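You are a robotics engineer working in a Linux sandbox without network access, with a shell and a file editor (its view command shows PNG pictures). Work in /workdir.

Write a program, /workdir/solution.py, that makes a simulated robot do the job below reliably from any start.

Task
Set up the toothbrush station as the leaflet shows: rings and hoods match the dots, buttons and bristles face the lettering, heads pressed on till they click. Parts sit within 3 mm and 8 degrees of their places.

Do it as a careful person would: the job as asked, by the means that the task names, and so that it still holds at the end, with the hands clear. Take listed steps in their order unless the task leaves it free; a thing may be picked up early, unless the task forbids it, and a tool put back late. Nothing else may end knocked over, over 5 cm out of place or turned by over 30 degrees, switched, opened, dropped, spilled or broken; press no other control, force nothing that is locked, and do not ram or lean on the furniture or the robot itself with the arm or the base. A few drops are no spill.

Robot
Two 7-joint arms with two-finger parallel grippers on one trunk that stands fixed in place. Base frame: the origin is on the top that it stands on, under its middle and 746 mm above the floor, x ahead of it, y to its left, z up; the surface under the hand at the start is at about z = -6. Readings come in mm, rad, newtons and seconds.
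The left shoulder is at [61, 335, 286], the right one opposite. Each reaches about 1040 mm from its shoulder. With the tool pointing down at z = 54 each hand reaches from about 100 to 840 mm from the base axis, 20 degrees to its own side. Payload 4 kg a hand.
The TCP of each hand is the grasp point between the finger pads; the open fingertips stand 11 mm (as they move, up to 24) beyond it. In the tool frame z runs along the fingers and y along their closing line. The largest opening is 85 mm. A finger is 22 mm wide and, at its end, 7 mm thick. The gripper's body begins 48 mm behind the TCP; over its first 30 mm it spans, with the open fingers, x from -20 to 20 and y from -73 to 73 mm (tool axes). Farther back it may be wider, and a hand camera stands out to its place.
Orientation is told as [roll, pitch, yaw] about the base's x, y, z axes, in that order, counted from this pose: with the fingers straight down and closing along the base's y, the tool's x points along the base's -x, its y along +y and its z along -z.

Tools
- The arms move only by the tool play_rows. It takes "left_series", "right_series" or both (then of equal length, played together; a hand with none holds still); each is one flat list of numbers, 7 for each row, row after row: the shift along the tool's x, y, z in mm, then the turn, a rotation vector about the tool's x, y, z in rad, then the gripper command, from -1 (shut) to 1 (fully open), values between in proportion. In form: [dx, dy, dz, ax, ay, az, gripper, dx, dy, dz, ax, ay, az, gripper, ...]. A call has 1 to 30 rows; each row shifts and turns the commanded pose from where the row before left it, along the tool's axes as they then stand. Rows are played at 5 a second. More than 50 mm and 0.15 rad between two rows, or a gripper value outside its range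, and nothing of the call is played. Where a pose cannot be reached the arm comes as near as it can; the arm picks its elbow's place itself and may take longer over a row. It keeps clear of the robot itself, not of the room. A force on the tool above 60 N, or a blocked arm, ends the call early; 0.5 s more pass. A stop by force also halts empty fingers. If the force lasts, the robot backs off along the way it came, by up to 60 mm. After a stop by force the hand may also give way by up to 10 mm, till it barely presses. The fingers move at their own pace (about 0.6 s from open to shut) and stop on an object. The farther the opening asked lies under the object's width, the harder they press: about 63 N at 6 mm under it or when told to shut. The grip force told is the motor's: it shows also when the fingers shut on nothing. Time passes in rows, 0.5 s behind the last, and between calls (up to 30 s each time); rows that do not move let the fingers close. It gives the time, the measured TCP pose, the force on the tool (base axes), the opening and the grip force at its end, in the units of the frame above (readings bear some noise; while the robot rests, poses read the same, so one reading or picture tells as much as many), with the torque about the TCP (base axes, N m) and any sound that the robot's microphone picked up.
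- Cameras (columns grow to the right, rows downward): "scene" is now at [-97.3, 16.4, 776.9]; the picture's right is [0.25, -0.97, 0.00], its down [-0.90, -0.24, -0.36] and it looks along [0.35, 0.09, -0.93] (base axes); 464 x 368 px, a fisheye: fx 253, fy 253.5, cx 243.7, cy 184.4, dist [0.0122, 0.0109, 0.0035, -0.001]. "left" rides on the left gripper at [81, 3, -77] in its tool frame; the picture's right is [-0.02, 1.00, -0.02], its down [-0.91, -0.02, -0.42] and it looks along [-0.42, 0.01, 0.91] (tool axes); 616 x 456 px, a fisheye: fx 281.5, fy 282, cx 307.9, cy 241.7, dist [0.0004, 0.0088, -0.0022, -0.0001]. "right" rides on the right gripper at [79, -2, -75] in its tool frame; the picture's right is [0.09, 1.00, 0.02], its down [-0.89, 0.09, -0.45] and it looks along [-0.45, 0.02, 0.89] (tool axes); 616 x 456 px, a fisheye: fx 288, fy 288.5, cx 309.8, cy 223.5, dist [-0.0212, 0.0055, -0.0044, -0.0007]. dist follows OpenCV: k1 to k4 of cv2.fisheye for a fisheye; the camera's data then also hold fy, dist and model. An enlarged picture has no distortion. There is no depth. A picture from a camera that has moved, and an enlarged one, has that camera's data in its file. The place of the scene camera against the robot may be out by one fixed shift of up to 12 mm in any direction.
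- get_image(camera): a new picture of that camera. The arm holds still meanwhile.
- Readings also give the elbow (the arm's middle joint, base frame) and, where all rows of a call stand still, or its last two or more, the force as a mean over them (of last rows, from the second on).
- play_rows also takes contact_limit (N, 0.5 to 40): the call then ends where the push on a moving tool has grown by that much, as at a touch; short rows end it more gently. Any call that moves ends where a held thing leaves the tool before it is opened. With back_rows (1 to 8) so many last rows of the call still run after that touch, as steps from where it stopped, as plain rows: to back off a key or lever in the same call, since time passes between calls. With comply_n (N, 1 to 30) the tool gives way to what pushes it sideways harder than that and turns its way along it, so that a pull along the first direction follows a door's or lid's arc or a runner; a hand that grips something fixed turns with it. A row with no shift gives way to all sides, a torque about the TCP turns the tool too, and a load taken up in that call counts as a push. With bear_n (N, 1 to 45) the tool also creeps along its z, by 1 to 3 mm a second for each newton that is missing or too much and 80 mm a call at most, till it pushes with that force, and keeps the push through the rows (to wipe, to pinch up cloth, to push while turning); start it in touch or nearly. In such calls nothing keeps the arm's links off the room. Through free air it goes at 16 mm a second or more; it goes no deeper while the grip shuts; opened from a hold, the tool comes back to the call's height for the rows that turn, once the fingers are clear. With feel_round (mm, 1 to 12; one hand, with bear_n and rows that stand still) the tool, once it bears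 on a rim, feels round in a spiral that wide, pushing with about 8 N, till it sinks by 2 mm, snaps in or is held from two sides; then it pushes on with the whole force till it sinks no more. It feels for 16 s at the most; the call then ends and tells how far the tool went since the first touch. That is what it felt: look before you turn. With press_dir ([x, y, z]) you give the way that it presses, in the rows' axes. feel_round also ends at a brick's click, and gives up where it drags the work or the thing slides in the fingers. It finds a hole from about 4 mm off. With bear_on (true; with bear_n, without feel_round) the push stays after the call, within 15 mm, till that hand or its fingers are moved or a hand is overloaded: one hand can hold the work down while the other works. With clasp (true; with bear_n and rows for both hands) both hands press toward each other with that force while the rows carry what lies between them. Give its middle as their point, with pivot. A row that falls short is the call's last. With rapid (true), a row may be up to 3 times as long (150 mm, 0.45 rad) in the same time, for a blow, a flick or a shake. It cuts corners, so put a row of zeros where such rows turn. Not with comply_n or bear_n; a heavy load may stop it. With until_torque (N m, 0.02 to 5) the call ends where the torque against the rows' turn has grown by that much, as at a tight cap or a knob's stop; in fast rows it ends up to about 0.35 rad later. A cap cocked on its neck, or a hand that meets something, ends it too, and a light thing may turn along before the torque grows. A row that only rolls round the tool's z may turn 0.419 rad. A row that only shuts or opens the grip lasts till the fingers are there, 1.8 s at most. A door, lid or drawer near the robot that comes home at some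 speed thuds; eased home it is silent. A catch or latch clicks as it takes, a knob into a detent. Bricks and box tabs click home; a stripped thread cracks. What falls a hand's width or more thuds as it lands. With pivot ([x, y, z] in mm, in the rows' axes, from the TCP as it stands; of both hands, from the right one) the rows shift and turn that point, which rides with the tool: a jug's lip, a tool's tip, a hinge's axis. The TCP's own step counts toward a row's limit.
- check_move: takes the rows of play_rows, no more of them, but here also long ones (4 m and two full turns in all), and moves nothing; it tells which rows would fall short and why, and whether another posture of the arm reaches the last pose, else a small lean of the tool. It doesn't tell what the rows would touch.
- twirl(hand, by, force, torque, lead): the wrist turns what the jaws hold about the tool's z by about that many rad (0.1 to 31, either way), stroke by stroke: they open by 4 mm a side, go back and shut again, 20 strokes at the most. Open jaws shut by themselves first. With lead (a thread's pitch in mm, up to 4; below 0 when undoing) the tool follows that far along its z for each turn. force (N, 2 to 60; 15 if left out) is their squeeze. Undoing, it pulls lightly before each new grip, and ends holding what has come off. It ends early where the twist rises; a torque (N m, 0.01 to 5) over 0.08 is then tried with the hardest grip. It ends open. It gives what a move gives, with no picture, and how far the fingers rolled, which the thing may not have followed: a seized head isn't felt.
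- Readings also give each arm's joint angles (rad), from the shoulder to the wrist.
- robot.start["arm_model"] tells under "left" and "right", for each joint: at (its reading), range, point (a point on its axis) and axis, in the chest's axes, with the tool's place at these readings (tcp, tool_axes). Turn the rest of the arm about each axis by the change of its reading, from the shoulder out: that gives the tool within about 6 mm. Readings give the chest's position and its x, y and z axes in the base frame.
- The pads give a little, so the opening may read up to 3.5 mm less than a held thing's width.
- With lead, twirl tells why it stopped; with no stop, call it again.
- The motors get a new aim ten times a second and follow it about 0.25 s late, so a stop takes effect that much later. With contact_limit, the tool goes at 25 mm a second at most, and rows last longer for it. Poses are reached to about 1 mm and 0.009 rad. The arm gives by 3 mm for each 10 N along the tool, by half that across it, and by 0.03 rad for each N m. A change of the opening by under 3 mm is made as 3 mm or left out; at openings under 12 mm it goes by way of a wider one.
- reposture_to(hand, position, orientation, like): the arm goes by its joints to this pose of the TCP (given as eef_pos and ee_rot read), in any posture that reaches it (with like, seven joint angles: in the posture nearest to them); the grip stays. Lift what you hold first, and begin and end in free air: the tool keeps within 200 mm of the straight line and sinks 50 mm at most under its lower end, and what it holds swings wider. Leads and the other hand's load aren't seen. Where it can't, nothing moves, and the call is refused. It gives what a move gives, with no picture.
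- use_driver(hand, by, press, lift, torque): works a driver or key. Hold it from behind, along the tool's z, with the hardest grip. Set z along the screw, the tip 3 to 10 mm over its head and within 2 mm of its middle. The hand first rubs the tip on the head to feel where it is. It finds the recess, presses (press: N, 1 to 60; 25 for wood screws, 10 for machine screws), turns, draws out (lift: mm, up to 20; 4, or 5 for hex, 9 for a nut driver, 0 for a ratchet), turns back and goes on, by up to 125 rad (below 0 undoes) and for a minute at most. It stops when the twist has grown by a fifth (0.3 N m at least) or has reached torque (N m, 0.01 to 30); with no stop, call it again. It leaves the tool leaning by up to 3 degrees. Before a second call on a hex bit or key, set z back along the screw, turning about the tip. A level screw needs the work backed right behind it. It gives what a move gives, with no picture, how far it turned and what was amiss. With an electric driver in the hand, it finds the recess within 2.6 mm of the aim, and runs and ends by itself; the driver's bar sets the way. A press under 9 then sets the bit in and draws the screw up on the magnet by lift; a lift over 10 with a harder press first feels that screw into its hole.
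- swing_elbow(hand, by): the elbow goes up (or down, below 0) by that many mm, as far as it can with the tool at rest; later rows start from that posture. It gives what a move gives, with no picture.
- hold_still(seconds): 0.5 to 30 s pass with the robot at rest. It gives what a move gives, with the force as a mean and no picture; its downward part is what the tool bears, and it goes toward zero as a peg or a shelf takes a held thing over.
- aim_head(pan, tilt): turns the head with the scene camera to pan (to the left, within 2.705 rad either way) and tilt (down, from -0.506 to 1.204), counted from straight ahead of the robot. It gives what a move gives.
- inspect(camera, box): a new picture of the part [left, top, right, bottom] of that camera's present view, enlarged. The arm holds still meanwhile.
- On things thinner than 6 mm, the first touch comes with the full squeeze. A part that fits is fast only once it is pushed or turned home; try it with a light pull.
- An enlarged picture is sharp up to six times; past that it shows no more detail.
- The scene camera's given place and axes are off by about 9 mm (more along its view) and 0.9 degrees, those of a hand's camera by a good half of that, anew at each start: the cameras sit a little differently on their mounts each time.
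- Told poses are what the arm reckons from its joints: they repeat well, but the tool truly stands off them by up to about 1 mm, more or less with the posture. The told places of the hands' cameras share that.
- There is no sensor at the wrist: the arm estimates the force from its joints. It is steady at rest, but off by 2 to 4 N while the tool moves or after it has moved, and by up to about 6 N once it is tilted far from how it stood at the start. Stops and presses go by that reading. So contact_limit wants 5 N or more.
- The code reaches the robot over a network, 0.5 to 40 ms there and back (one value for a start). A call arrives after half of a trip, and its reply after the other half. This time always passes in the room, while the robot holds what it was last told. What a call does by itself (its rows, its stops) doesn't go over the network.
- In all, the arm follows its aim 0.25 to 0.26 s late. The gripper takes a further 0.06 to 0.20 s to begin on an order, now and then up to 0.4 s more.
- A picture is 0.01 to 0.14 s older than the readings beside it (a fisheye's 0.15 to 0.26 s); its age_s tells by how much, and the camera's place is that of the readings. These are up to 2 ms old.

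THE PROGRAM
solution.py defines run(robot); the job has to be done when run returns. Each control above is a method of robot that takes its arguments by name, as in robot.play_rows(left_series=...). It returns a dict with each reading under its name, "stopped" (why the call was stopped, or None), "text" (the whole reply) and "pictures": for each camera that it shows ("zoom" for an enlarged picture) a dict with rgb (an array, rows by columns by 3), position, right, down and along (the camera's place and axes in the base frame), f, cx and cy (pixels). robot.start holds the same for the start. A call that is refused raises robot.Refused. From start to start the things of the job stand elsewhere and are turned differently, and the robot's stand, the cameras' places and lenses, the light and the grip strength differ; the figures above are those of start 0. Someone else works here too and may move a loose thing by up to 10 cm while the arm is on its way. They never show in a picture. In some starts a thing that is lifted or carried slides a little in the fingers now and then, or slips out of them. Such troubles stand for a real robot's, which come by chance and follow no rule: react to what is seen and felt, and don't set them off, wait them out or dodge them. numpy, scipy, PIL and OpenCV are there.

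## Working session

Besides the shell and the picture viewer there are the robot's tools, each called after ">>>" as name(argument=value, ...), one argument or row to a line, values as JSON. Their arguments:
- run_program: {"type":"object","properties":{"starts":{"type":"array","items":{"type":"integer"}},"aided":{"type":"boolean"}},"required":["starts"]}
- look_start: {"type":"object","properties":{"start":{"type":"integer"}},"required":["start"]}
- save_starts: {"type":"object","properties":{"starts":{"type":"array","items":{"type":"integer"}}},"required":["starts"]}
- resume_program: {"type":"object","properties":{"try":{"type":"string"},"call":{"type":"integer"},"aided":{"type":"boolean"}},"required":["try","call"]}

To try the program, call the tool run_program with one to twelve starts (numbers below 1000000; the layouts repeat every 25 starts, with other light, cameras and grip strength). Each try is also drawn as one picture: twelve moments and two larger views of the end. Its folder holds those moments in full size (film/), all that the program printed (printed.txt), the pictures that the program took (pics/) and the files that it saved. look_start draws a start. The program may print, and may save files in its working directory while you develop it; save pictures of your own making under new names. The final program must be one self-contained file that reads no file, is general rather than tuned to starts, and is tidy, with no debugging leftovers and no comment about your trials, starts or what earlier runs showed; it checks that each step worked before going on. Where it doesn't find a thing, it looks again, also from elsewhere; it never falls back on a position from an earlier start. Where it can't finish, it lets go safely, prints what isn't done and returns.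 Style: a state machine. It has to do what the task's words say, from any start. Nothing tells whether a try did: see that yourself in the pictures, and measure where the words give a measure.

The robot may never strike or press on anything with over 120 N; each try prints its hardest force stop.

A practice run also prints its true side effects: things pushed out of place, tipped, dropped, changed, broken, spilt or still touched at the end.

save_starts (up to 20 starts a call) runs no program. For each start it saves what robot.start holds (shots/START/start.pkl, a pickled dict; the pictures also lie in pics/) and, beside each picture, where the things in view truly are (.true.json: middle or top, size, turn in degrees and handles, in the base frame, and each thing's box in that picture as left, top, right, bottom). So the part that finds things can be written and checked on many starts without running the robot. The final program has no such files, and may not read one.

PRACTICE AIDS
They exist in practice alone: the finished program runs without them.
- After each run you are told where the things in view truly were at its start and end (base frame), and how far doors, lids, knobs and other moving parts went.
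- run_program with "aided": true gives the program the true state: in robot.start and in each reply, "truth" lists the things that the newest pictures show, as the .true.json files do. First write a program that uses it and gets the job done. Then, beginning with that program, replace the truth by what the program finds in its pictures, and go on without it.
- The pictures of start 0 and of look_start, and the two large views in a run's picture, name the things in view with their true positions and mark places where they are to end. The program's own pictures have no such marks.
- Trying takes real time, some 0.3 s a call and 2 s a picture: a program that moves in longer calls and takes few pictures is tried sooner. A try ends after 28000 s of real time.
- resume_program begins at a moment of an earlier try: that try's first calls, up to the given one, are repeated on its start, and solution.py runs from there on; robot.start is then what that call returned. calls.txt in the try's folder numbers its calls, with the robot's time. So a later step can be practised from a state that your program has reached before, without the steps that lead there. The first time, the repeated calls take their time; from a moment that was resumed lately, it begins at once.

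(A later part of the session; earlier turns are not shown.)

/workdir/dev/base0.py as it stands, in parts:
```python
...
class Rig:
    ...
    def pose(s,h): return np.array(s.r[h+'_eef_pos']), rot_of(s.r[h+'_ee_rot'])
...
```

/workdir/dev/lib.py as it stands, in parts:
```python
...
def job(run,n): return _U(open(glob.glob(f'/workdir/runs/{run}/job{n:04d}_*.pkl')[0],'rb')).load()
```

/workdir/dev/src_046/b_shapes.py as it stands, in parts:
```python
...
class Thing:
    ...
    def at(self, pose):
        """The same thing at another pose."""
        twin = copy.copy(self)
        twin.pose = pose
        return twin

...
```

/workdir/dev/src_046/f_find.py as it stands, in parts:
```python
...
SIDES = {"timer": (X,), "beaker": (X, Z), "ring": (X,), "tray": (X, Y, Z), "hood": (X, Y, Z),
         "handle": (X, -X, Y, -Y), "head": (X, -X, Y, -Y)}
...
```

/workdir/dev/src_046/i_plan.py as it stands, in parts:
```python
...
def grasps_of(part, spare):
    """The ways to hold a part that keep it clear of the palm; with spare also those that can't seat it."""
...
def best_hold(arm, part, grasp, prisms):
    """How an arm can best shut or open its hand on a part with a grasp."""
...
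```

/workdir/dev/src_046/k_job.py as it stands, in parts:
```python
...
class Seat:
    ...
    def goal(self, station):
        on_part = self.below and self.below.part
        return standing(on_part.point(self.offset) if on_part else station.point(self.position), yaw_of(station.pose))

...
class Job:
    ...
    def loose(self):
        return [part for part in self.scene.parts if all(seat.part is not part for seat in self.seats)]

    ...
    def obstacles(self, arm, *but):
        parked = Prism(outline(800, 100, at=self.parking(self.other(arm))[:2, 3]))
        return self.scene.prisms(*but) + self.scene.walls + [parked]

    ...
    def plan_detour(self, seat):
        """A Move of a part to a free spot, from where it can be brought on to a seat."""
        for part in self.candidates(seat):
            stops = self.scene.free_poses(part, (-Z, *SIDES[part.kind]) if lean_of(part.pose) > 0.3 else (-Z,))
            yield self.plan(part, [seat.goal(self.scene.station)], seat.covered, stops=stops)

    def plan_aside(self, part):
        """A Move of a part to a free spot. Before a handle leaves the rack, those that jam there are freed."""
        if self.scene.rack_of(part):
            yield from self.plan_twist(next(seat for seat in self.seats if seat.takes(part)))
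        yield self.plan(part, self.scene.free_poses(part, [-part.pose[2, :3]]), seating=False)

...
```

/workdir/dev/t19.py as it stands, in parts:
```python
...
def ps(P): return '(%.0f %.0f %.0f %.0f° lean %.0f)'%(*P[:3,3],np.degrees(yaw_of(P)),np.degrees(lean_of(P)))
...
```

View /tmp/a.png

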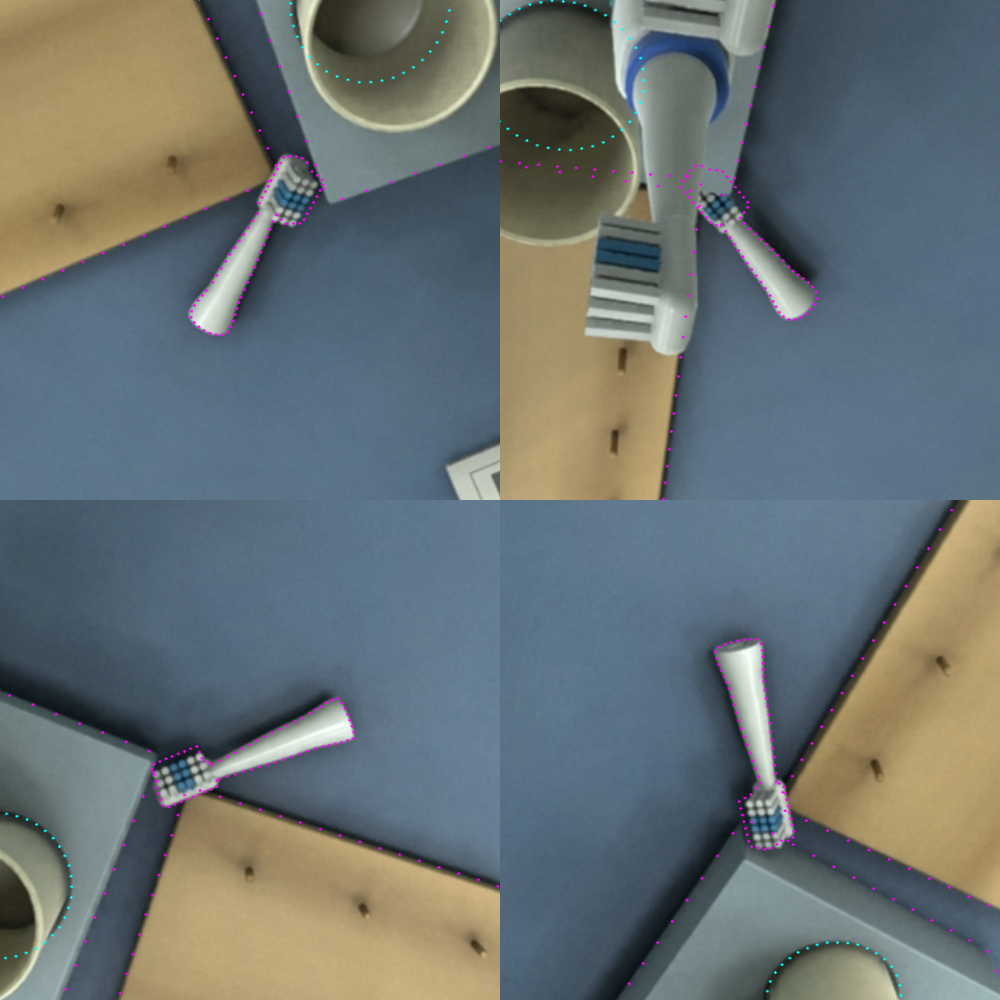

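```bash
cd /workdir/dev; python why.py 047_start21:head; cat > t57.py <<'E'
from lib import *
from t19 import *
j=job('047_start21',852); h=[p for p in j.loose() if p.kind=='head'][0]; seat=[s for s in j.seats if s.kind=='head' and not s.part][0]
print(seat.position,seat.tries)
for arm in j.arms:
    O=j.obstacles(arm,h)
    for g in grasps_of(h,True):
        b=best_hold(arm,h,g,O)
        if b.cost<np.inf: print(arm.name,g.pose[:3,3],g.pose[:3,2],g.cost,g.spare,b.cost)
print([ (m and ps(m.goal)) for m in j.plan_detour(seat)],[ (m and ps(m.goal)) for m in j.plan_aside(h)])
print(SIDES['head'])
G=seat.goal(j.scene.station)
for arm in j.arms:
    O=j.obstacles(arm,h)
    for g in grasps_of(h,True):
        b=best_hold(arm,h.at(G),g,O)
        if b.cost<np.inf: print('seat',arm.name,g.pose[:3,3],g.pose[:3,2],g.cost,g.spare,b.cost)
E
python t57.py; cat ../src/f_find.py
```

```text
head [ 334.86 -197.22    6.  ] 85.98582430458899
  left 2 -7.1 [ 280. -354.] 800 0.2; -21.3 [ 280. -354.] 800 0.07;
  right 13 8.9 [ 227. -264.] 3 0.85; 7.6 [ 227. -264.] 3 0.6; 7.4 [ 227. -264.] 3 0.6;
[-75.   28.  149.3] 3
right [-6.69 -6.69 18.62] [0.5 0.5 0.7] 6 True 3.5172936328208335
right [-9.06 -9.06 31.52] [ 0.68  0.68 -0.27] 6 True 4.470925389480792
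right [-9.4  -9.4  27.96] [ 0.71  0.71 -0.  ] 6 True 3.266173798642945
right [-9.04 -9.04 24.3 ] [0.68 0.68 0.28] 6 True 3.559180395541736
right [-8.12 -8.12 21.25] [0.61 0.61 0.5 ] 6 True 3.7265876124425987
right [-9.4  -9.4  27.96] [ 0.71  0.71 -0.  ] 6 True 3.4463971161295426
right [-9.04 -9.04 24.3 ] [0.68 0.68 0.28] 6 True 4.949807633814594
right [-8.12 -8.12 21.25] [0.61 0.61 0.5 ] 6 True 5.626016401181923
[None] ['(449 -386 2 -150° lean 92)']
(array([1., 0., 0.]), array([-1., -0., -0.]), array([0., 1., 0.]), array([-0., -1., -0.]))
seat left [ 0.    0.   78.54] [-0. -0. -1.] 0 False 2.509773433762352
seat left [ 0.    3.29 78.13] [-0.   -0.25 -0.97] 0 False 3.7241846317521072
seat left [ 0.   -3.29 78.13] [-0.    0.25 -0.97] 0 False 2.9081678655123087
seat left [ 0.    6.38 76.92] [-0.   -0.48 -0.88] 0 False 4.306711163025948
seat left [ 0.   -6.38 76.92] [-0.    0.48 -0.88] 0 False 2.4344182145815
seat left [ 0.    8.05 75.83] [-0.   -0.61 -0.8 ] 0 False 4.614481973301858
seat left [ 0.   -8.05 75.83] [-0.    0.61 -0.8 ] 0 False 2.862425208332808
seat left [-0.    0.   78.54] [ 0. -0. -1.] 0 False 0.9950005215252377
seat left [-0.   -3.29 78.13] [ 0.    0.25 -0.97] 0 False 1.7862507082721069
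seat left [-0.    3.29 78.13] [ 0.   -0.25 -0.97] 0 False 1.9676940520145747
seat left [-0.   -6.38 76.92] [ 0.    0.48 -0.88] 0 False 2.13578724453583
seat left [-0.    6.38 76.92] [ 0.   -0.48 -0.88] 0 False 2.4378952873696056
seat left [-0.   -8.05 75.83] [ 0.    0.61 -0.8 ] 0 False 2.9338859630929788
seat left [-0.    8.05 75.83] [ 0.   -0.61 -0.8 ] 0 False 2.7157703014554215
seat left [ 0.   -4.76 78.51] [ 0. -0. -1.] 3 True 1.1347076057773704
seat left [-3.28 -4.76 78.1 ] [ 0.25 -0.   -0.97] 3 True 2.0324407809084013
seat left [ 3.28 -4.76 78.1 ] [-0.25 -0.   -0.97] 3 True 2.7349832368511757
seat left [-6.36 -4.76 76.88] [ 0.48 -0.   -0.88] 3 True 2.4456559122723687
seat left [ 6.36 -4.76 76.88] [-0.48 -0.   -0.88] 3 True 3.130327035249056
seat left [-8.03 -4.76 75.8 ] [ 0.61 -0.   -0.8 ] 3 True 2.6946350339262497
seat left [ 8.03 -4.76 75.8 ] [-0.61 -0.   -0.8 ] 3 True 3.4636234275750235
seat left [-9.51 -4.76 74.48] [ 0.72 -0.   -0.7 ] 3 True 3.2885596997202504
seat left [-0.   -4.76 78.51] [ 0.  0. -1.] 3 True 1.3028685776495883
seat left [ 3.28 -4.76 78.1 ] [-0.25  0.   -0.97] 3 True 2.413684601579388
seat left [-3.28 -4.76 78.1 ] [ 0.25  0.   -0.97] 3 True 2.0498775980112067
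seat left [ 6.36 -4.76 76.88] [-0.48  0.   -0.88] 3 True 3.2290526472108816
seat left [-6.36 -4.76 76.88] [ 0.48  0.   -0.88] 3 True 2.2962366243583103
seat left [ 8.03 -4.76 75.8 ] [-0.61  0.   -0.8 ] 3 True 3.68759537239909
seat left [-8.03 -4.76 75.8 ] [ 0.61  0.   -0.8 ] 3 True 2.453749380762108
seat left [ 9.51 -4.76 74.48] [-0.72  0.   -0.7 ] 3 True 5.696812936407257
seat left [-9.51 -4.76 74.48] [ 0.72  0.   -0.7 ] 3 True 2.6221407366208087
seat left [ 0.   -0.   41.26] [-0.  0. -1.] 6 True 6.324128995264616
seat left [-2.33 -2.33 40.85] [ 0.17  0.17 -0.97] 6 True 3.2295392422356173
seat left [-4.51 -4.51 39.63] [ 0.34  0.34 -0.88] 6 True 2.9186002209783397
seat left [-5.69 -5.69 38.55] [ 0.43  0.43 -0.8 ] 6 True 5.476770290100061
seat left [-0.    0.   41.26] [ 0. -0. -1.] 6 True 4.700856014438841
seat left [-2.33 -2.33 40.85] [ 0.17  0.17 -0.97] 6 True 1.9747423305902776
seat left [-4.51 -4.51 39.63] [ 0.34  0.34 -0.88] 6 True 2.5318950649074274
seat left [-5.69 -5.69 38.55] [ 0.43  0.43 -0.8 ] 6 True 5.706531095176157
seat right [ 0.    0.   78.54] [-0. -0. -1.] 0 False 1.5380190295342278
seat right [ 0.    3.29 78.13] [-0.   -0.25 -0.97] 0 False 2.5035246410003893
seat right [ 0.   -3.29 78.13] [-0.    0.25 -0.97] 0 False 2.310447032291905
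seat right [ 0.    6.38 76.92] [-0.   -0.48 -0.88] 0 False 3.1269813753460207
seat right [ 0.   -6.38 76.92] [-0.    0.48 -0.88] 0 False 2.580625193423956
seat right [ 0.    8.05 75.83] [-0.   -0.61 -0.8 ] 0 False 3.614927761071789
seat right [ 0.   -8.05 75.83] [-0.    0.61 -0.8 ] 0 False 2.7497500822770724
seat right [ 0.    9.54 74.51] [-0.   -0.72 -0.7 ] 0 False 3.870986817976562
seat right [ 0.   -9.54 74.51] [-0.    0.72 -0.7 ] 0 False 2.9698804830069774
seat right [-0.    0.   78.54] [ 0. -0. -1.] 0 False 1.3932604573258893
seat right [-0.   -3.29 78.13] [ 0.    0.25 -0.97] 0 False 2.2718995085075337
seat right [-0.    3.29 78.13] [ 0.   -0.25 -0.97] 0 False 2.2823518211883256
seat right [-0.   -6.38 76.92] [ 0.    0.48 -0.88] 0 False 2.6658031942648557
seat right [-0.    6.38 76.92] [ 0.   -0.48 -0.88] 0 False 2.774850775531461
seat right [-0.   -8.05 75.83] [ 0.    0.61 -0.8 ] 0 False 2.9076023424826385
seat right [-0.    8.05 75.83] [ 0.   -0.61 -0.8 ] 0 False 3.1642443697678178
seat right [-0.   -9.54 74.51] [ 0.    0.72 -0.7 ] 0 False 3.2635591425328103
seat right [-0.    9.54 74.51] [ 0.   -0.72 -0.7 ] 0 False 3.368169715742938
seat right [ 0.   -4.76 78.51] [ 0. -0. -1.] 3 True 2.8827359503026053
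seat right [-3.28 -4.76 78.1 ] [ 0.25 -0.   -0.97] 3 True 4.306718061444238
seat right [ 3.28 -4.76 78.1 ] [-0.25 -0.   -0.97] 3 True 4.1254159665248205
seat right [ 6.36 -4.76 76.88] [-0.48 -0.   -0.88] 3 True 3.854475531842151
seat right [ 8.03 -4.76 75.8 ] [-0.61 -0.   -0.8 ] 3 True 3.476750020400382
seat right [-0.   -4.76 78.51] [ 0.  0. -1.] 3 True 1.2191015137054773
seat right [ 3.28 -4.76 78.1 ] [-0.25  0.   -0.97] 3 True 1.9806190731142315
seat right [-3.28 -4.76 78.1 ] [ 0.25  0.   -0.97] 3 True 2.512765615983328
seat right [ 6.36 -4.76 76.88] [-0.48  0.   -0.88] 3 True 2.2843804229873768
seat right [ 8.03 -4.76 75.8 ] [-0.61  0.   -0.8 ] 3 True 2.5765048400746817
seat right [ 9.51 -4.76 74.48] [-0.72  0.   -0.7 ] 3 True 5.191130731709805
seat right [ 0.   -0.   41.26] [-0.  0. -1.] 6 True 5.104116719023223
seat right [-2.33 -2.33 40.85] [ 0.17  0.17 -0.97] 6 True 2.4904534268767615
seat right [-4.51 -4.51 39.63] [ 0.34  0.34 -0.88] 6 True 3.033705456078694
seat right [-0.    0.   41.26] [ 0. -0. -1.] 6 True 5.2735236027521895
seat right [-2.33 -2.33 40.85] [ 0.17  0.17 -0.97] 6 True 2.7387055632221617
seat right [-4.51 -4.51 39.63] [ 0.34  0.34 -0.88] 6 True 3.56482971618197
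# ---------------------------------------------------------------- finding things

# The sides, other than the foot, on which a part can lie.
SIDES = {"timer": (X,), "beaker": (X, Z), "ring": (X,), "tray": (X, Y, Z), "hood": (X, Y, Z),
         "handle": (X, -X, Y, -Y), "head": (X, -X, Y, -Y)}

# The faces round a head's brush: x and y on each, where it looks, and how much a band there speaks for the pose.
HEAD_FACES = (((-3.2, 0, 3.2), [-12], -Y, 1), ((-3, 0, 3), [3.1], Y, -1),
              ([4.5], (-5, -8, -11), X, 1), ([-4.5], (-5, -8, -11), -X, 1),
              ([5.7], (-1, 1.5), X, -0.5), ([-5.7], (-1, 1.5), -X, -0.5))


def resting(thing, down):
    """The thing lying on that side, with its middle above the origin."""
    planes = ConvexHull(thing.shape.points - thing.shape.middle).equations
    face = planes[(planes[:, :3] @ down / -planes[:, 3]).argmax()]
    roll = unit(np.cross(face[:3], -Z) + 1e-6 * X) * np.arccos(np.clip(-face[2], -1, 1))
    return thing.at(shift(Z * -face[3]) @ turn(roll) @ shift(-thing.shape.middle))


def spun(thing, angle):
    """The thing turned about the upright line through its middle."""
    return thing.at(standing(thing.middle, angle) @ shift(-thing.middle) @ thing.pose)


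def coverage(paint, views, area, step, heights):
    """A map of an area (two corners), indexed [y, x]: the share of the views that show a paint at these heights."""
    cells = tuple(int(count) + 1 for count in (area[1] - area[0]) / step)
    sums = np.zeros((2, *cells[::-1]), np.float32)
    for view, z in itertools.product(views, heights):
        plane = np.array([[step, 0, area[0][0]], [0, step, area[0][1]], [0, 0, z], [0, 0, 1]])
        for total, layer in zip(sums, (paint, "clear")):
            total += cv2.warpPerspective(view.layer(layer), view.matrix @ plane, cells,
                                         flags=cv2.INTER_NEAREST | cv2.WARP_INVERSE_MAP)
    return sums[0] / (sums[1] + 75 * len(heights))


def blobs(thing, views, area, z):
    """Places in an area at which all views show about as much of the paint as this thing has."""
    points = np.vstack([solid.points for solid in thing.solids() if solid.paint == thing.shape.solids[0].paint])
    size = np.sqrt(ConvexHull(points[:, :2]).volume / np.pi)
    step = max(size / 8, 2.5)
    low, height = z + points[:, 2].min(), np.ptp(points[:, 2])
    levels = np.array((0.2, 0.5, 0.8) if height > 2.5 * size else (0.6,))
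    votes = coverage(thing.paint, views, area, step, low + levels * height) ** 2
    score = cv2.GaussianBlur(votes, (0, 0), 0.6 * size / step) - cv2.GaussianBlur(votes, (0, 0), 1.6 * size / step)
    return [np.r_[area[0] + step * np.array(index[::-1]), 0] for index in peaks(score, int(size / step), 0.006, 30)]


def best_views(thing, views, most=5, blockers=()):
    """The few views that show a thing most fully and sharply."""
    points = thing.points()[::len(thing.shape.points) // 24 + 1]
    worth = []
    for view in views:
        seen = view.shows(points)
        for solid in blockers if seen.any() else ():
            seen &= ~solid.hides(points, view.eye)
        worth.append(seen.mean() ** 2 * view.pixels_per_mm(thing.middle))
    return [views[index] for index in np.argsort(worth)[::-1][:most] if worth[index] > 0.02]


def contrast(thing, views, shifts, depth, blockers=()):
    """For each shift of a thing, how much more of its paint lies inside its contour than outside."""
    total, weight = np.zeros(len(shifts)), 6.0
    wall = 12 * (thing.kind == "tray")  # its outside may look as black as its inside
    for view in views:
        edge = contour(thing, view, blockers)
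        some = np.flatnonzero(edge.painted)[::edge.painted.sum() // 48 + 1]
        pixels = view.project(edge.points[some] + shifts[:, None])
        zoom = view.pixels_per_mm(edge.points[some])[:, None]
        across = edge.normals[some] * np.maximum(depth * zoom, 1.5)
        beyond = pixels + 1.3 * across + edge.normals[some] * zoom * wall
        inside, outside = view.share(thing.paint, np.stack([pixels - across, beyond]))
        seen = view.share("clear", beyond)
        total += ((inside - outside) * seen).sum(1)
        weight = weight + seen.sum(1)
    return total / weight


def close_in(thing, views, blockers=(), period=0.0):
    """The thing shifted and turned on its support to where it stands out most, and how much it does."""
    radius = norm((thing.points() - thing.middle)[:, :2]).max()
    step = max(radius / 10, 1.5)
    angles = np.linspace(0, period, int(period * radius / step / 2) + 1, endpoint=False) if period > 1 else [0]
    growths = [0]
    for count in (4, 2, 2, 2):
        span = np.arange(-count, count + 1) * step
        shifts = grid(span, span, 0).reshape(-1, 3)
        options = [spun(thing, angle).grown(growth) for angle in angles for growth in growths]
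        scores = np.array([contrast(option, views, shifts, max(step, 1.2), blockers) for option in options])
        which, where = np.unravel_index(scores.argmax(), scores.shape)
        thing = options[which].at(shift(shifts[where]) @ options[which].pose)
        if scores.max() < 0.15 or step < 1:
            break
        changes = np.array([0, -1, 1]) * step / radius
        angles, growths = changes if period > 1 else [0], changes / 2 if thing.kind == "leaflet" else [0]
        step /= 2
    return thing, scores.max()


def paint_cloud(thing, views, area, step, height, relief):
    """The relief of an area, and a block of cells [z, y, x] on it: how many views show a thing's paint there."""
    paints = {"white": ("white", "bright"), "black": ("black", "dark")}.get(thing.paint, [thing.paint])
    xs, ys = (low + step * np.arange(int((high - low) / step) + 1) for low, high in area.T)
    ground = relief(grid(xs, ys, 0))
    return ground, np.array([np.mean([coverage(paint, views, area, step, [z]) for paint in paints], 0) ** 3 * (z > ground)
                             for z in ground.min() + np.arange(0, height, step)])


def probes_of(thing, count, random):
    """Points of a thing's frame: so many within its painted bulk, and as many just outside it."""
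    bulk = [solid for solid in thing.shape.solids if thing.kind != "handle" or solid.paint == "white"]
    points = random.uniform(thing.shape.points.min(0) - 7, thing.shape.points.max(0) + 7, (100 * count, 3))
    bore = 7.4 * thing.scale if thing.kind == "ring" else -np.inf
    core, near, far = (np.any([solid.holds(points, margin) for solid in bulk], 0) & (norm(points[:, :2]) > bore - margin)
                       for margin in (-0.5, 2, 7))
    return np.array([points[core][:count], points[far & ~near][:count]])


def tumbled(thing, views, place, relief):
    """Guesses near a place, turned any way and let down on the relief, that best fill the thing's paint in the views."""
    radius, random = thing.shape.radius, np.random.default_rng(0)
    step, area = max(radius / 30, 1.5), area_round(place[None], 2 * radius + 20)
    ground, cloud = paint_cloud(thing, views, area, step, 2 * radius + 40, relief)
    probes = probes_of(thing, 60, random)
    centre = probes[0].mean(0)
    skin = np.vstack([solid.skin(radius / 5) for solid in thing.shape.solids])

    def cells(points, turns, spots):
        points = spots[:, None] + (points.reshape(-1, 3) - centre) @ turns.inv().as_matrix()
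        indices = (points - (*area[0], ground.min()))[..., ::-1] / step + 0.5
        return points[..., 2].T, tuple(np.clip(indices, 0, np.array(cloud.shape) - 1).astype(int).T)

    for _ in range(5):
        turns = Rotation.from_quat(random.normal(size=(600, 4)))
        spots = place + random.normal(size=(600, 3)) * (radius / 3 + 8)
        for scatter in 0.5 * 0.75 ** np.arange(12):
            heights, indices = cells(skin, turns, spots)
            spots[:, 2] += (ground[indices[1:]] - heights).max(0)
            inside, outside = cloud[cells(probes, turns, spots)[1]].reshape(*probes.shape[:2], -1).mean(1)
            kept = np.repeat(np.argsort(0.6 * outside - inside + 0.002 * spots[:, 2])[:10], 20)
            best = shift(spots[kept[0]]) @ turn(turns[kept[0]].as_rotvec())
            turns = Rotation.from_rotvec(random.normal(size=(len(kept), 3)) * scatter) * turns[kept]
            spots = spots[kept] + random.normal(size=(len(kept), 3)) * scatter * radius / 3
        yield from (thing.at(best @ turn(Y * flip) @ shift(-centre)) for flip in (0, np.pi))


def strays(thing, views, area, relief):
    """Guesses of where in an area a thing has come to lie or lean, whichever way."""
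    step = 4.0
    ground, cloud = paint_cloud(thing, views, area, step, 70, relief)
    score = cv2.GaussianBlur(cloud.max(0), (0, 0), 1.2) - cv2.GaussianBlur(cloud.max(0), (0, 0), 6)
    for index in peaks(score, int(thing.shape.radius / step / 1.5), 0.03, 6):
        place = np.r_[area[0] + step * np.array(index[::-1]), ground[index]]
        yield from tumbled(thing, best_views(thing.at(shift(place)), views, 6), place, relief)


def aligned(view, thing, spread, blockers=()):
    """A view moved so that it shows a thing just where that is known to be."""
    return view.moved(thing.pose @ inverse(fit(thing, [view], spread, blockers).pose))


def panel_darkness(handle, view, sight):
    """Points on a handle's panel and beside it, and how plainly the panel is the darker."""
    stripes = ((2, -14.7), (10, -12), (-10, -12))[:2 + (sight[1] < -0.5)]
    points = handle.point([corners([x * np.sign(sight[0])], [y], range(40, 84, 4)) for x, y in stripes])
    panel, *beside = view.brightness(points)
    return points[:2], ramp(np.min(beside, 0) - panel, 0.12, 0.42)


def mouth_darkness(hood, view):
    """Points in a hood's mouth and on its rim, and how plainly it is open there.

    Both ends of a lying hood are dark, but only its mouth is uneven."""
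    curve, _ = hood.shape.marks[0]
    points = apply(hood.pose, [curve + unit(curve) * offset for offset in (-3.5, 1)])
    if abs(hood.pose[2, 2]) < 0.7:
        return points, ramp(view.brightness(hood.point(grid(range(-6, 7), range(-7, 8), 0))).std(), 0.11, 0.25)
    mouth, rim = view.brightness(points)
    return points, ramp(np.median(rim - mouth), 0.45, 1)


def banding(head, views, blockers=()):
    """The evidence that the blue band shows across a head's bristles, and not across its back."""
    evidence = 0.0
    for view, (xs, ys, facing, sense) in itertools.product(views, HEAD_FACES):
        points = head.point([corners(xs, ys, [z]) for z in (66.3, 59.5, 73.2)])
        pixels = view.project(points)
        seen = view.contains(pixels).all(0) * max(unit(view.eye - points[0, 0]) @ head.pose[:3, :3] @ facing, 0)
        for solid in (*view.screens, *blockers) if seen.any() else ():
            seen *= ~solid.hides(points, view.eye).any(0)
        band, *beside = tone_of(sample(view.rgb, pixels)) @ (-1, 1, 0)
        evidence += ((sense * ramp(band - np.max(beside, 0), 0.1, 0.4) - 0.3 * (sense > 0)) * seen).mean()
    return evidence


def shade(thing, views, blockers=()):
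    """The evidence that a handle's panel or a hood's mouth is dark wherever it should show."""
    curve, facing = thing.shape.marks[0]
    evidence = 0.0
    for view in views:
        sight = unit(apply(inverse(thing.pose), view.eye) - curve.mean(0))
        points, darkness = panel_darkness(thing, view, sight) if thing.kind == "handle" else mouth_darkness(thing, view)
        seen = view.shows(points).all(0)
        for solid in blockers if sight @ facing > 0.05 else ():
            seen &= ~solid.hides(points, view.eye).any(0)
        if thing.kind == "handle" or seen.mean() > 0.9:
            evidence += ramp(sight @ facing, 0.05, 0.35) * ((darkness - 0.35) * seen).mean()
    return evidence


def rolls(head):
    """Turns of a lying head about its own axis, also with the brush kept as high as it rests."""
    brush = np.vstack([solid.points for solid in head.shape.solids[2:]])
    up, middle = head.pose[2, :3], shift(head.shape.middle)
    for roll in (turn(Z * angle) for angle in np.arange(8) * np.pi / 4):
        rise = (brush @ up).min() - (apply(roll, brush) @ up).min()
        yield from (inverse(middle) @ turn(np.cross(Z, up) * pitch) @ roll @ middle for pitch in (0, rise / 72))


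def oriented(thing, views, blockers=()):
    """Of the ways round that give about the same contour, the one that the views bear out."""
    if thing.kind == "handle":
        twists = [turn(Z * angle) for angle in np.arange(12) * np.pi / 6]
        views = [aligned(view, thing, (1.5, 1.5, 1, 0, 0, 0), blockers) for view in views]
    elif thing.kind == "hood":
        twists = [turn(X * flip) @ turn(Z * angle) for flip in (0, np.pi) for angle in (0, QUARTER)]
    elif thing.kind == "head" and lean_of(thing.pose) < 0.3:
        twists = [standing(Y * y, angle) @ shift(Y * -y) for y in (-2.6, 2) for angle in np.arange(6) * np.pi / 3]
    elif thing.kind == "head":
        twists = rolls(thing)
    elif thing.kind == "tray" and lean_of(thing.pose) > 0.5:
        twists = [turn(X * QUARTER * quarters) for quarters in range(4)]
    else:
        return thing
    middle = shift(thing.shape.middle)
    options = []
    for twist in twists:
        option = thing.at(thing.pose @ middle @ twist @ inverse(middle))
        option.pose = shift(Z * (thing.bottom - option.bottom)) @ option.pose
        options.append(fit(option, views, ON_SUPPORT, blockers))
    evidence = {"handle": shade, "hood": shade, "head": banding}.get(thing.kind, lambda *_: 0)
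    return max(options, key=lambda option: 4 * agreement(option, views, blockers)[0] + 0.1 * (option is options[0])
               + evidence(option, views, blockers))
```

```bash
cd /workdir; cat dev/ed.py; sed -n 1,133p src/a_geometry.py; grep -n "TABLE\|TILES\|ROOM_TO\|TOP_HALVES\|\.walls\|self\.table =\|if self.scene\|not self.scene\b" src/*.py | cut -c1-140
```

```text
def sub(f,a,b):
    f='/workdir/'+f; s=open(f).read(); assert s.count(a)==1,(f,a,s.count(a)); open(f,'w').write(s.replace(a,b))
def between(f,a,b,new):
    f='/workdir/'+f; s=open(f).read(); i=s.index(a); j=s.index(b,i) if b else len(s); open(f,'w').write(s[:i]+new+s[j:])
"""Sets up the toothbrush station: timer and tray, beakers, handles, rings, heads, hoods.

Lengths are in mm, angles in rad, poses are 4x4 matrices in the base frame. A part's own frame
has its origin in the middle of its foot, z up and its front (button, bristles) toward -y.
"""
import collections
import contextlib
import copy
import enum
import functools
import itertools

import cv2
import numpy as np
from scipy.optimize import least_squares
from scipy.spatial import ConvexHull
from scipy.spatial.transform import Rotation

# ---------------------------------------------------------------- geometry

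X, Y, Z = np.eye(3)
QUARTER = np.pi / 2


def turn(vector):
    """The pose that turns by a rotation vector."""
    pose = np.eye(4)
    pose[:3, :3] = cv2.Rodrigues(np.array(vector, float))[0]
    return pose


def shift(vector):
    pose = np.eye(4)
    pose[:3, 3] = vector
    return pose


def standing(position, yaw=0.0):
    return shift(position) @ turn(Z * yaw)


def at_height(pose, z):
    return shift(Z * (z - pose[2, 3])) @ pose


def inverse(pose):
    back = np.eye(4)
    back[:3, :3] = pose[:3, :3].T
    back[:3, 3] = -pose[:3, 3] @ pose[:3, :3]
    return back


def apply(pose, points):
    return np.asarray(points, float) @ pose[:3, :3].T + pose[:3, 3]


def rotvec(pose):
    return Rotation.from_matrix(pose[:3, :3]).as_rotvec()


def apart(first, second, distance, angle):
    """Whether two poses differ by more than that."""
    return norm((first - second)[:3, 3]) > distance or norm(rotvec(inverse(first) @ second)) > angle


def heading(vector):
    return float(np.arctan2(vector[1], vector[0]))


def yaw_of(pose):
    return heading(pose[:, 0])


def lean_of(pose):
    return float(np.arccos(np.clip(pose[2, 2], -1, 1)))


def wrap(angle, period=2 * np.pi):
    return (angle + period / 2) % period - period / 2


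def norm(vectors):
    return np.linalg.norm(vectors, axis=-1)


def unit(vectors):
    return vectors / np.maximum(norm(vectors), 1e-9)[..., None]


def outline(z, half_x, half_y=None, corner=None, at=(0.0, 0.0), steps=7):
    """Points round a level rounded rectangle; round a circle if only half_x is given."""
    if half_y is None:
        half_y = corner = half_x
    points = []
    for quarter, (sx, sy) in enumerate(((1, 1), (-1, 1), (-1, -1), (1, -1))):
        for angle in (quarter + np.linspace(0, 1, steps + 1)) * np.pi / 2:
            points.append((at[0] + sx * (half_x - corner) + corner * np.cos(angle),
                           at[1] + sy * (half_y - corner) + corner * np.sin(angle), z))
    points = np.array(points)
    return points[norm(points - np.roll(points, 1, 0)) > 1e-6]


def corners(xs, ys, zs):
    return np.array(list(itertools.product(xs, ys, zs)), float)


def ball(centre, radius):
    """Points all round a centre."""
    return centre + radius * unit(corners((-1, 0, 1), (-1, 0, 1), (-1, 0, 1)))


def area_round(points, margin):
    return np.array([points[:, :2].min(0) - margin, points[:, :2].max(0) + margin])


def grid(xs, ys, z):
    """Points of a level plane, indexed [y, x]."""
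    gx, gy = np.meshgrid(xs, ys)
    return np.stack([gx, gy, np.full(gx.shape, float(z))], -1)


def peaks(score, radius, floor, most):
    """Indices of the highest local maxima of a map, the best first."""
    score = score.astype(np.float32)
    size = 2 * radius + 1
    top = (score >= cv2.dilate(score, np.ones((size, size), np.uint8))) & (score > floor)
    found = []
    for index in np.argwhere(top)[np.argsort(-score[top])]:
        if all(np.abs(index - other).max() > radius for other in found):
            found.append(index)
            if len(found) == most:
                break
    return [tuple(index) for index in found]
src/i_plan.py:6:ROOM_TO_LEAN = np.array([[-200.0, -640.0], [600.0, 470.0]])
src/i_plan.py:135:    low, high = np.minimum(ROOM_TO_LEAN[0], pose[:2, 3] - 40), np.maximum(ROOM_TO_LEAN[1], pose[:2, 3] + 40)
src/j_scene.py:3:TABLE = np.array([[-80.0, -680.0], [760.0, 680.0]])  # the area in which parts are looked for
src/j_scene.py:4:TOP_HALVES = (450, 670)
src/j_scene.py:19:        self.table = station.pose[2, 3]
src/j_scene.py:20:        self.top = Prism(corners(*TABLE.T, [self.table]))
src/j_scene.py:21:        self.walls = []
src/j_scene.py:58:        posts = [Prism(solid.points) for solid in self.robot] + self.walls
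src/j_scene.py:81:        step, area = 10.0, area_round(TABLE, 350)
src/j_scene.py:92:                                    [round(2 * half / step) for half in TOP_HALVES])
src/j_scene.py:95:        pose, (x, y) = turns[which] @ shift(plane[tuple(cell)] - (X + Y) * step / 2), TOP_HALVES
src/j_scene.py:96:        self.top, *self.walls = (Prism(apply(pose, corners(xs, ys, [800]))) for xs, ys in (
src/j_scene.py:115:        wood = (coverage("wood", views, TABLE, step, [self.table + size[2]]) > 0.4).astype(np.uint8)
src/j_scene.py:123:                self.props["board"] = Thing("board", scale, standing((*(TABLE[0] + step * np.array(centre)), self.table),
src/j_scene.py:211:        room = np.min([prism.beside(plane) - min(prism.top, 300) / 6 for prism in self.prisms(part) + self.walls], 0)
src/k_job.py:16:TILES = corners((70, 320, 570), (-510, -255, 0, 255, 510), [20])
src/k_job.py:129:        middle = self.scene.station.middle[1] if self.scene else 0.0
src/k_job.py:161:        prisms = self.obstacles(arm) if self.scene else []
src/k_job.py:214:        area = np.clip(area_round(spot[None], 190), *TABLE)
src/k_job.py:235:        return self.scene.prisms(*but) + self.scene.walls + [parked]
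src/k_job.py:275:        if self.scene.rack_of(part):
src/k_job.py:318:        bias = self.scene.top.centre[1] / 1000 if self.scene else 0
src/k_job.py:330:                self.views += [arm.look(tile + corners((-150, 150), (-150, 150), [0])) for tile in TILES if arm.faces(tile)
src/k_job.py:331:        return State.FIND if self.scene else State.CALIBRATE
src/k_job.py:362:        for lead in self.find_missing(views, TABLE):
src/k_job.py:392:                    if self.scene.misses_at(part) < 2:
src/k_job.py:420:            if norm(other.middle - part.middle) < 180 and not self.scene.misses_at(other) and self.scene.gone(other, views[
src/k_job.py:429:        if not self.scene.track(part, views, NEARBY):
src/k_job.py:447:                if self.scene.rack_of(part.at(self.goal)):
src/k_job.py:492:            if self.scene.rack_rose(views, part, rise):
src/k_job.py:641:        if not self.scene:
src/k_job.py:648:        if self.holding() and not self.scene.rack_of(self.move.part.at(arm.pose @ self.held)):
src/k_job.py:667:        undone = [str(seat) for seat in self.seats if seat.part is None] if self.scene else ["any part (no station seen)"]
```

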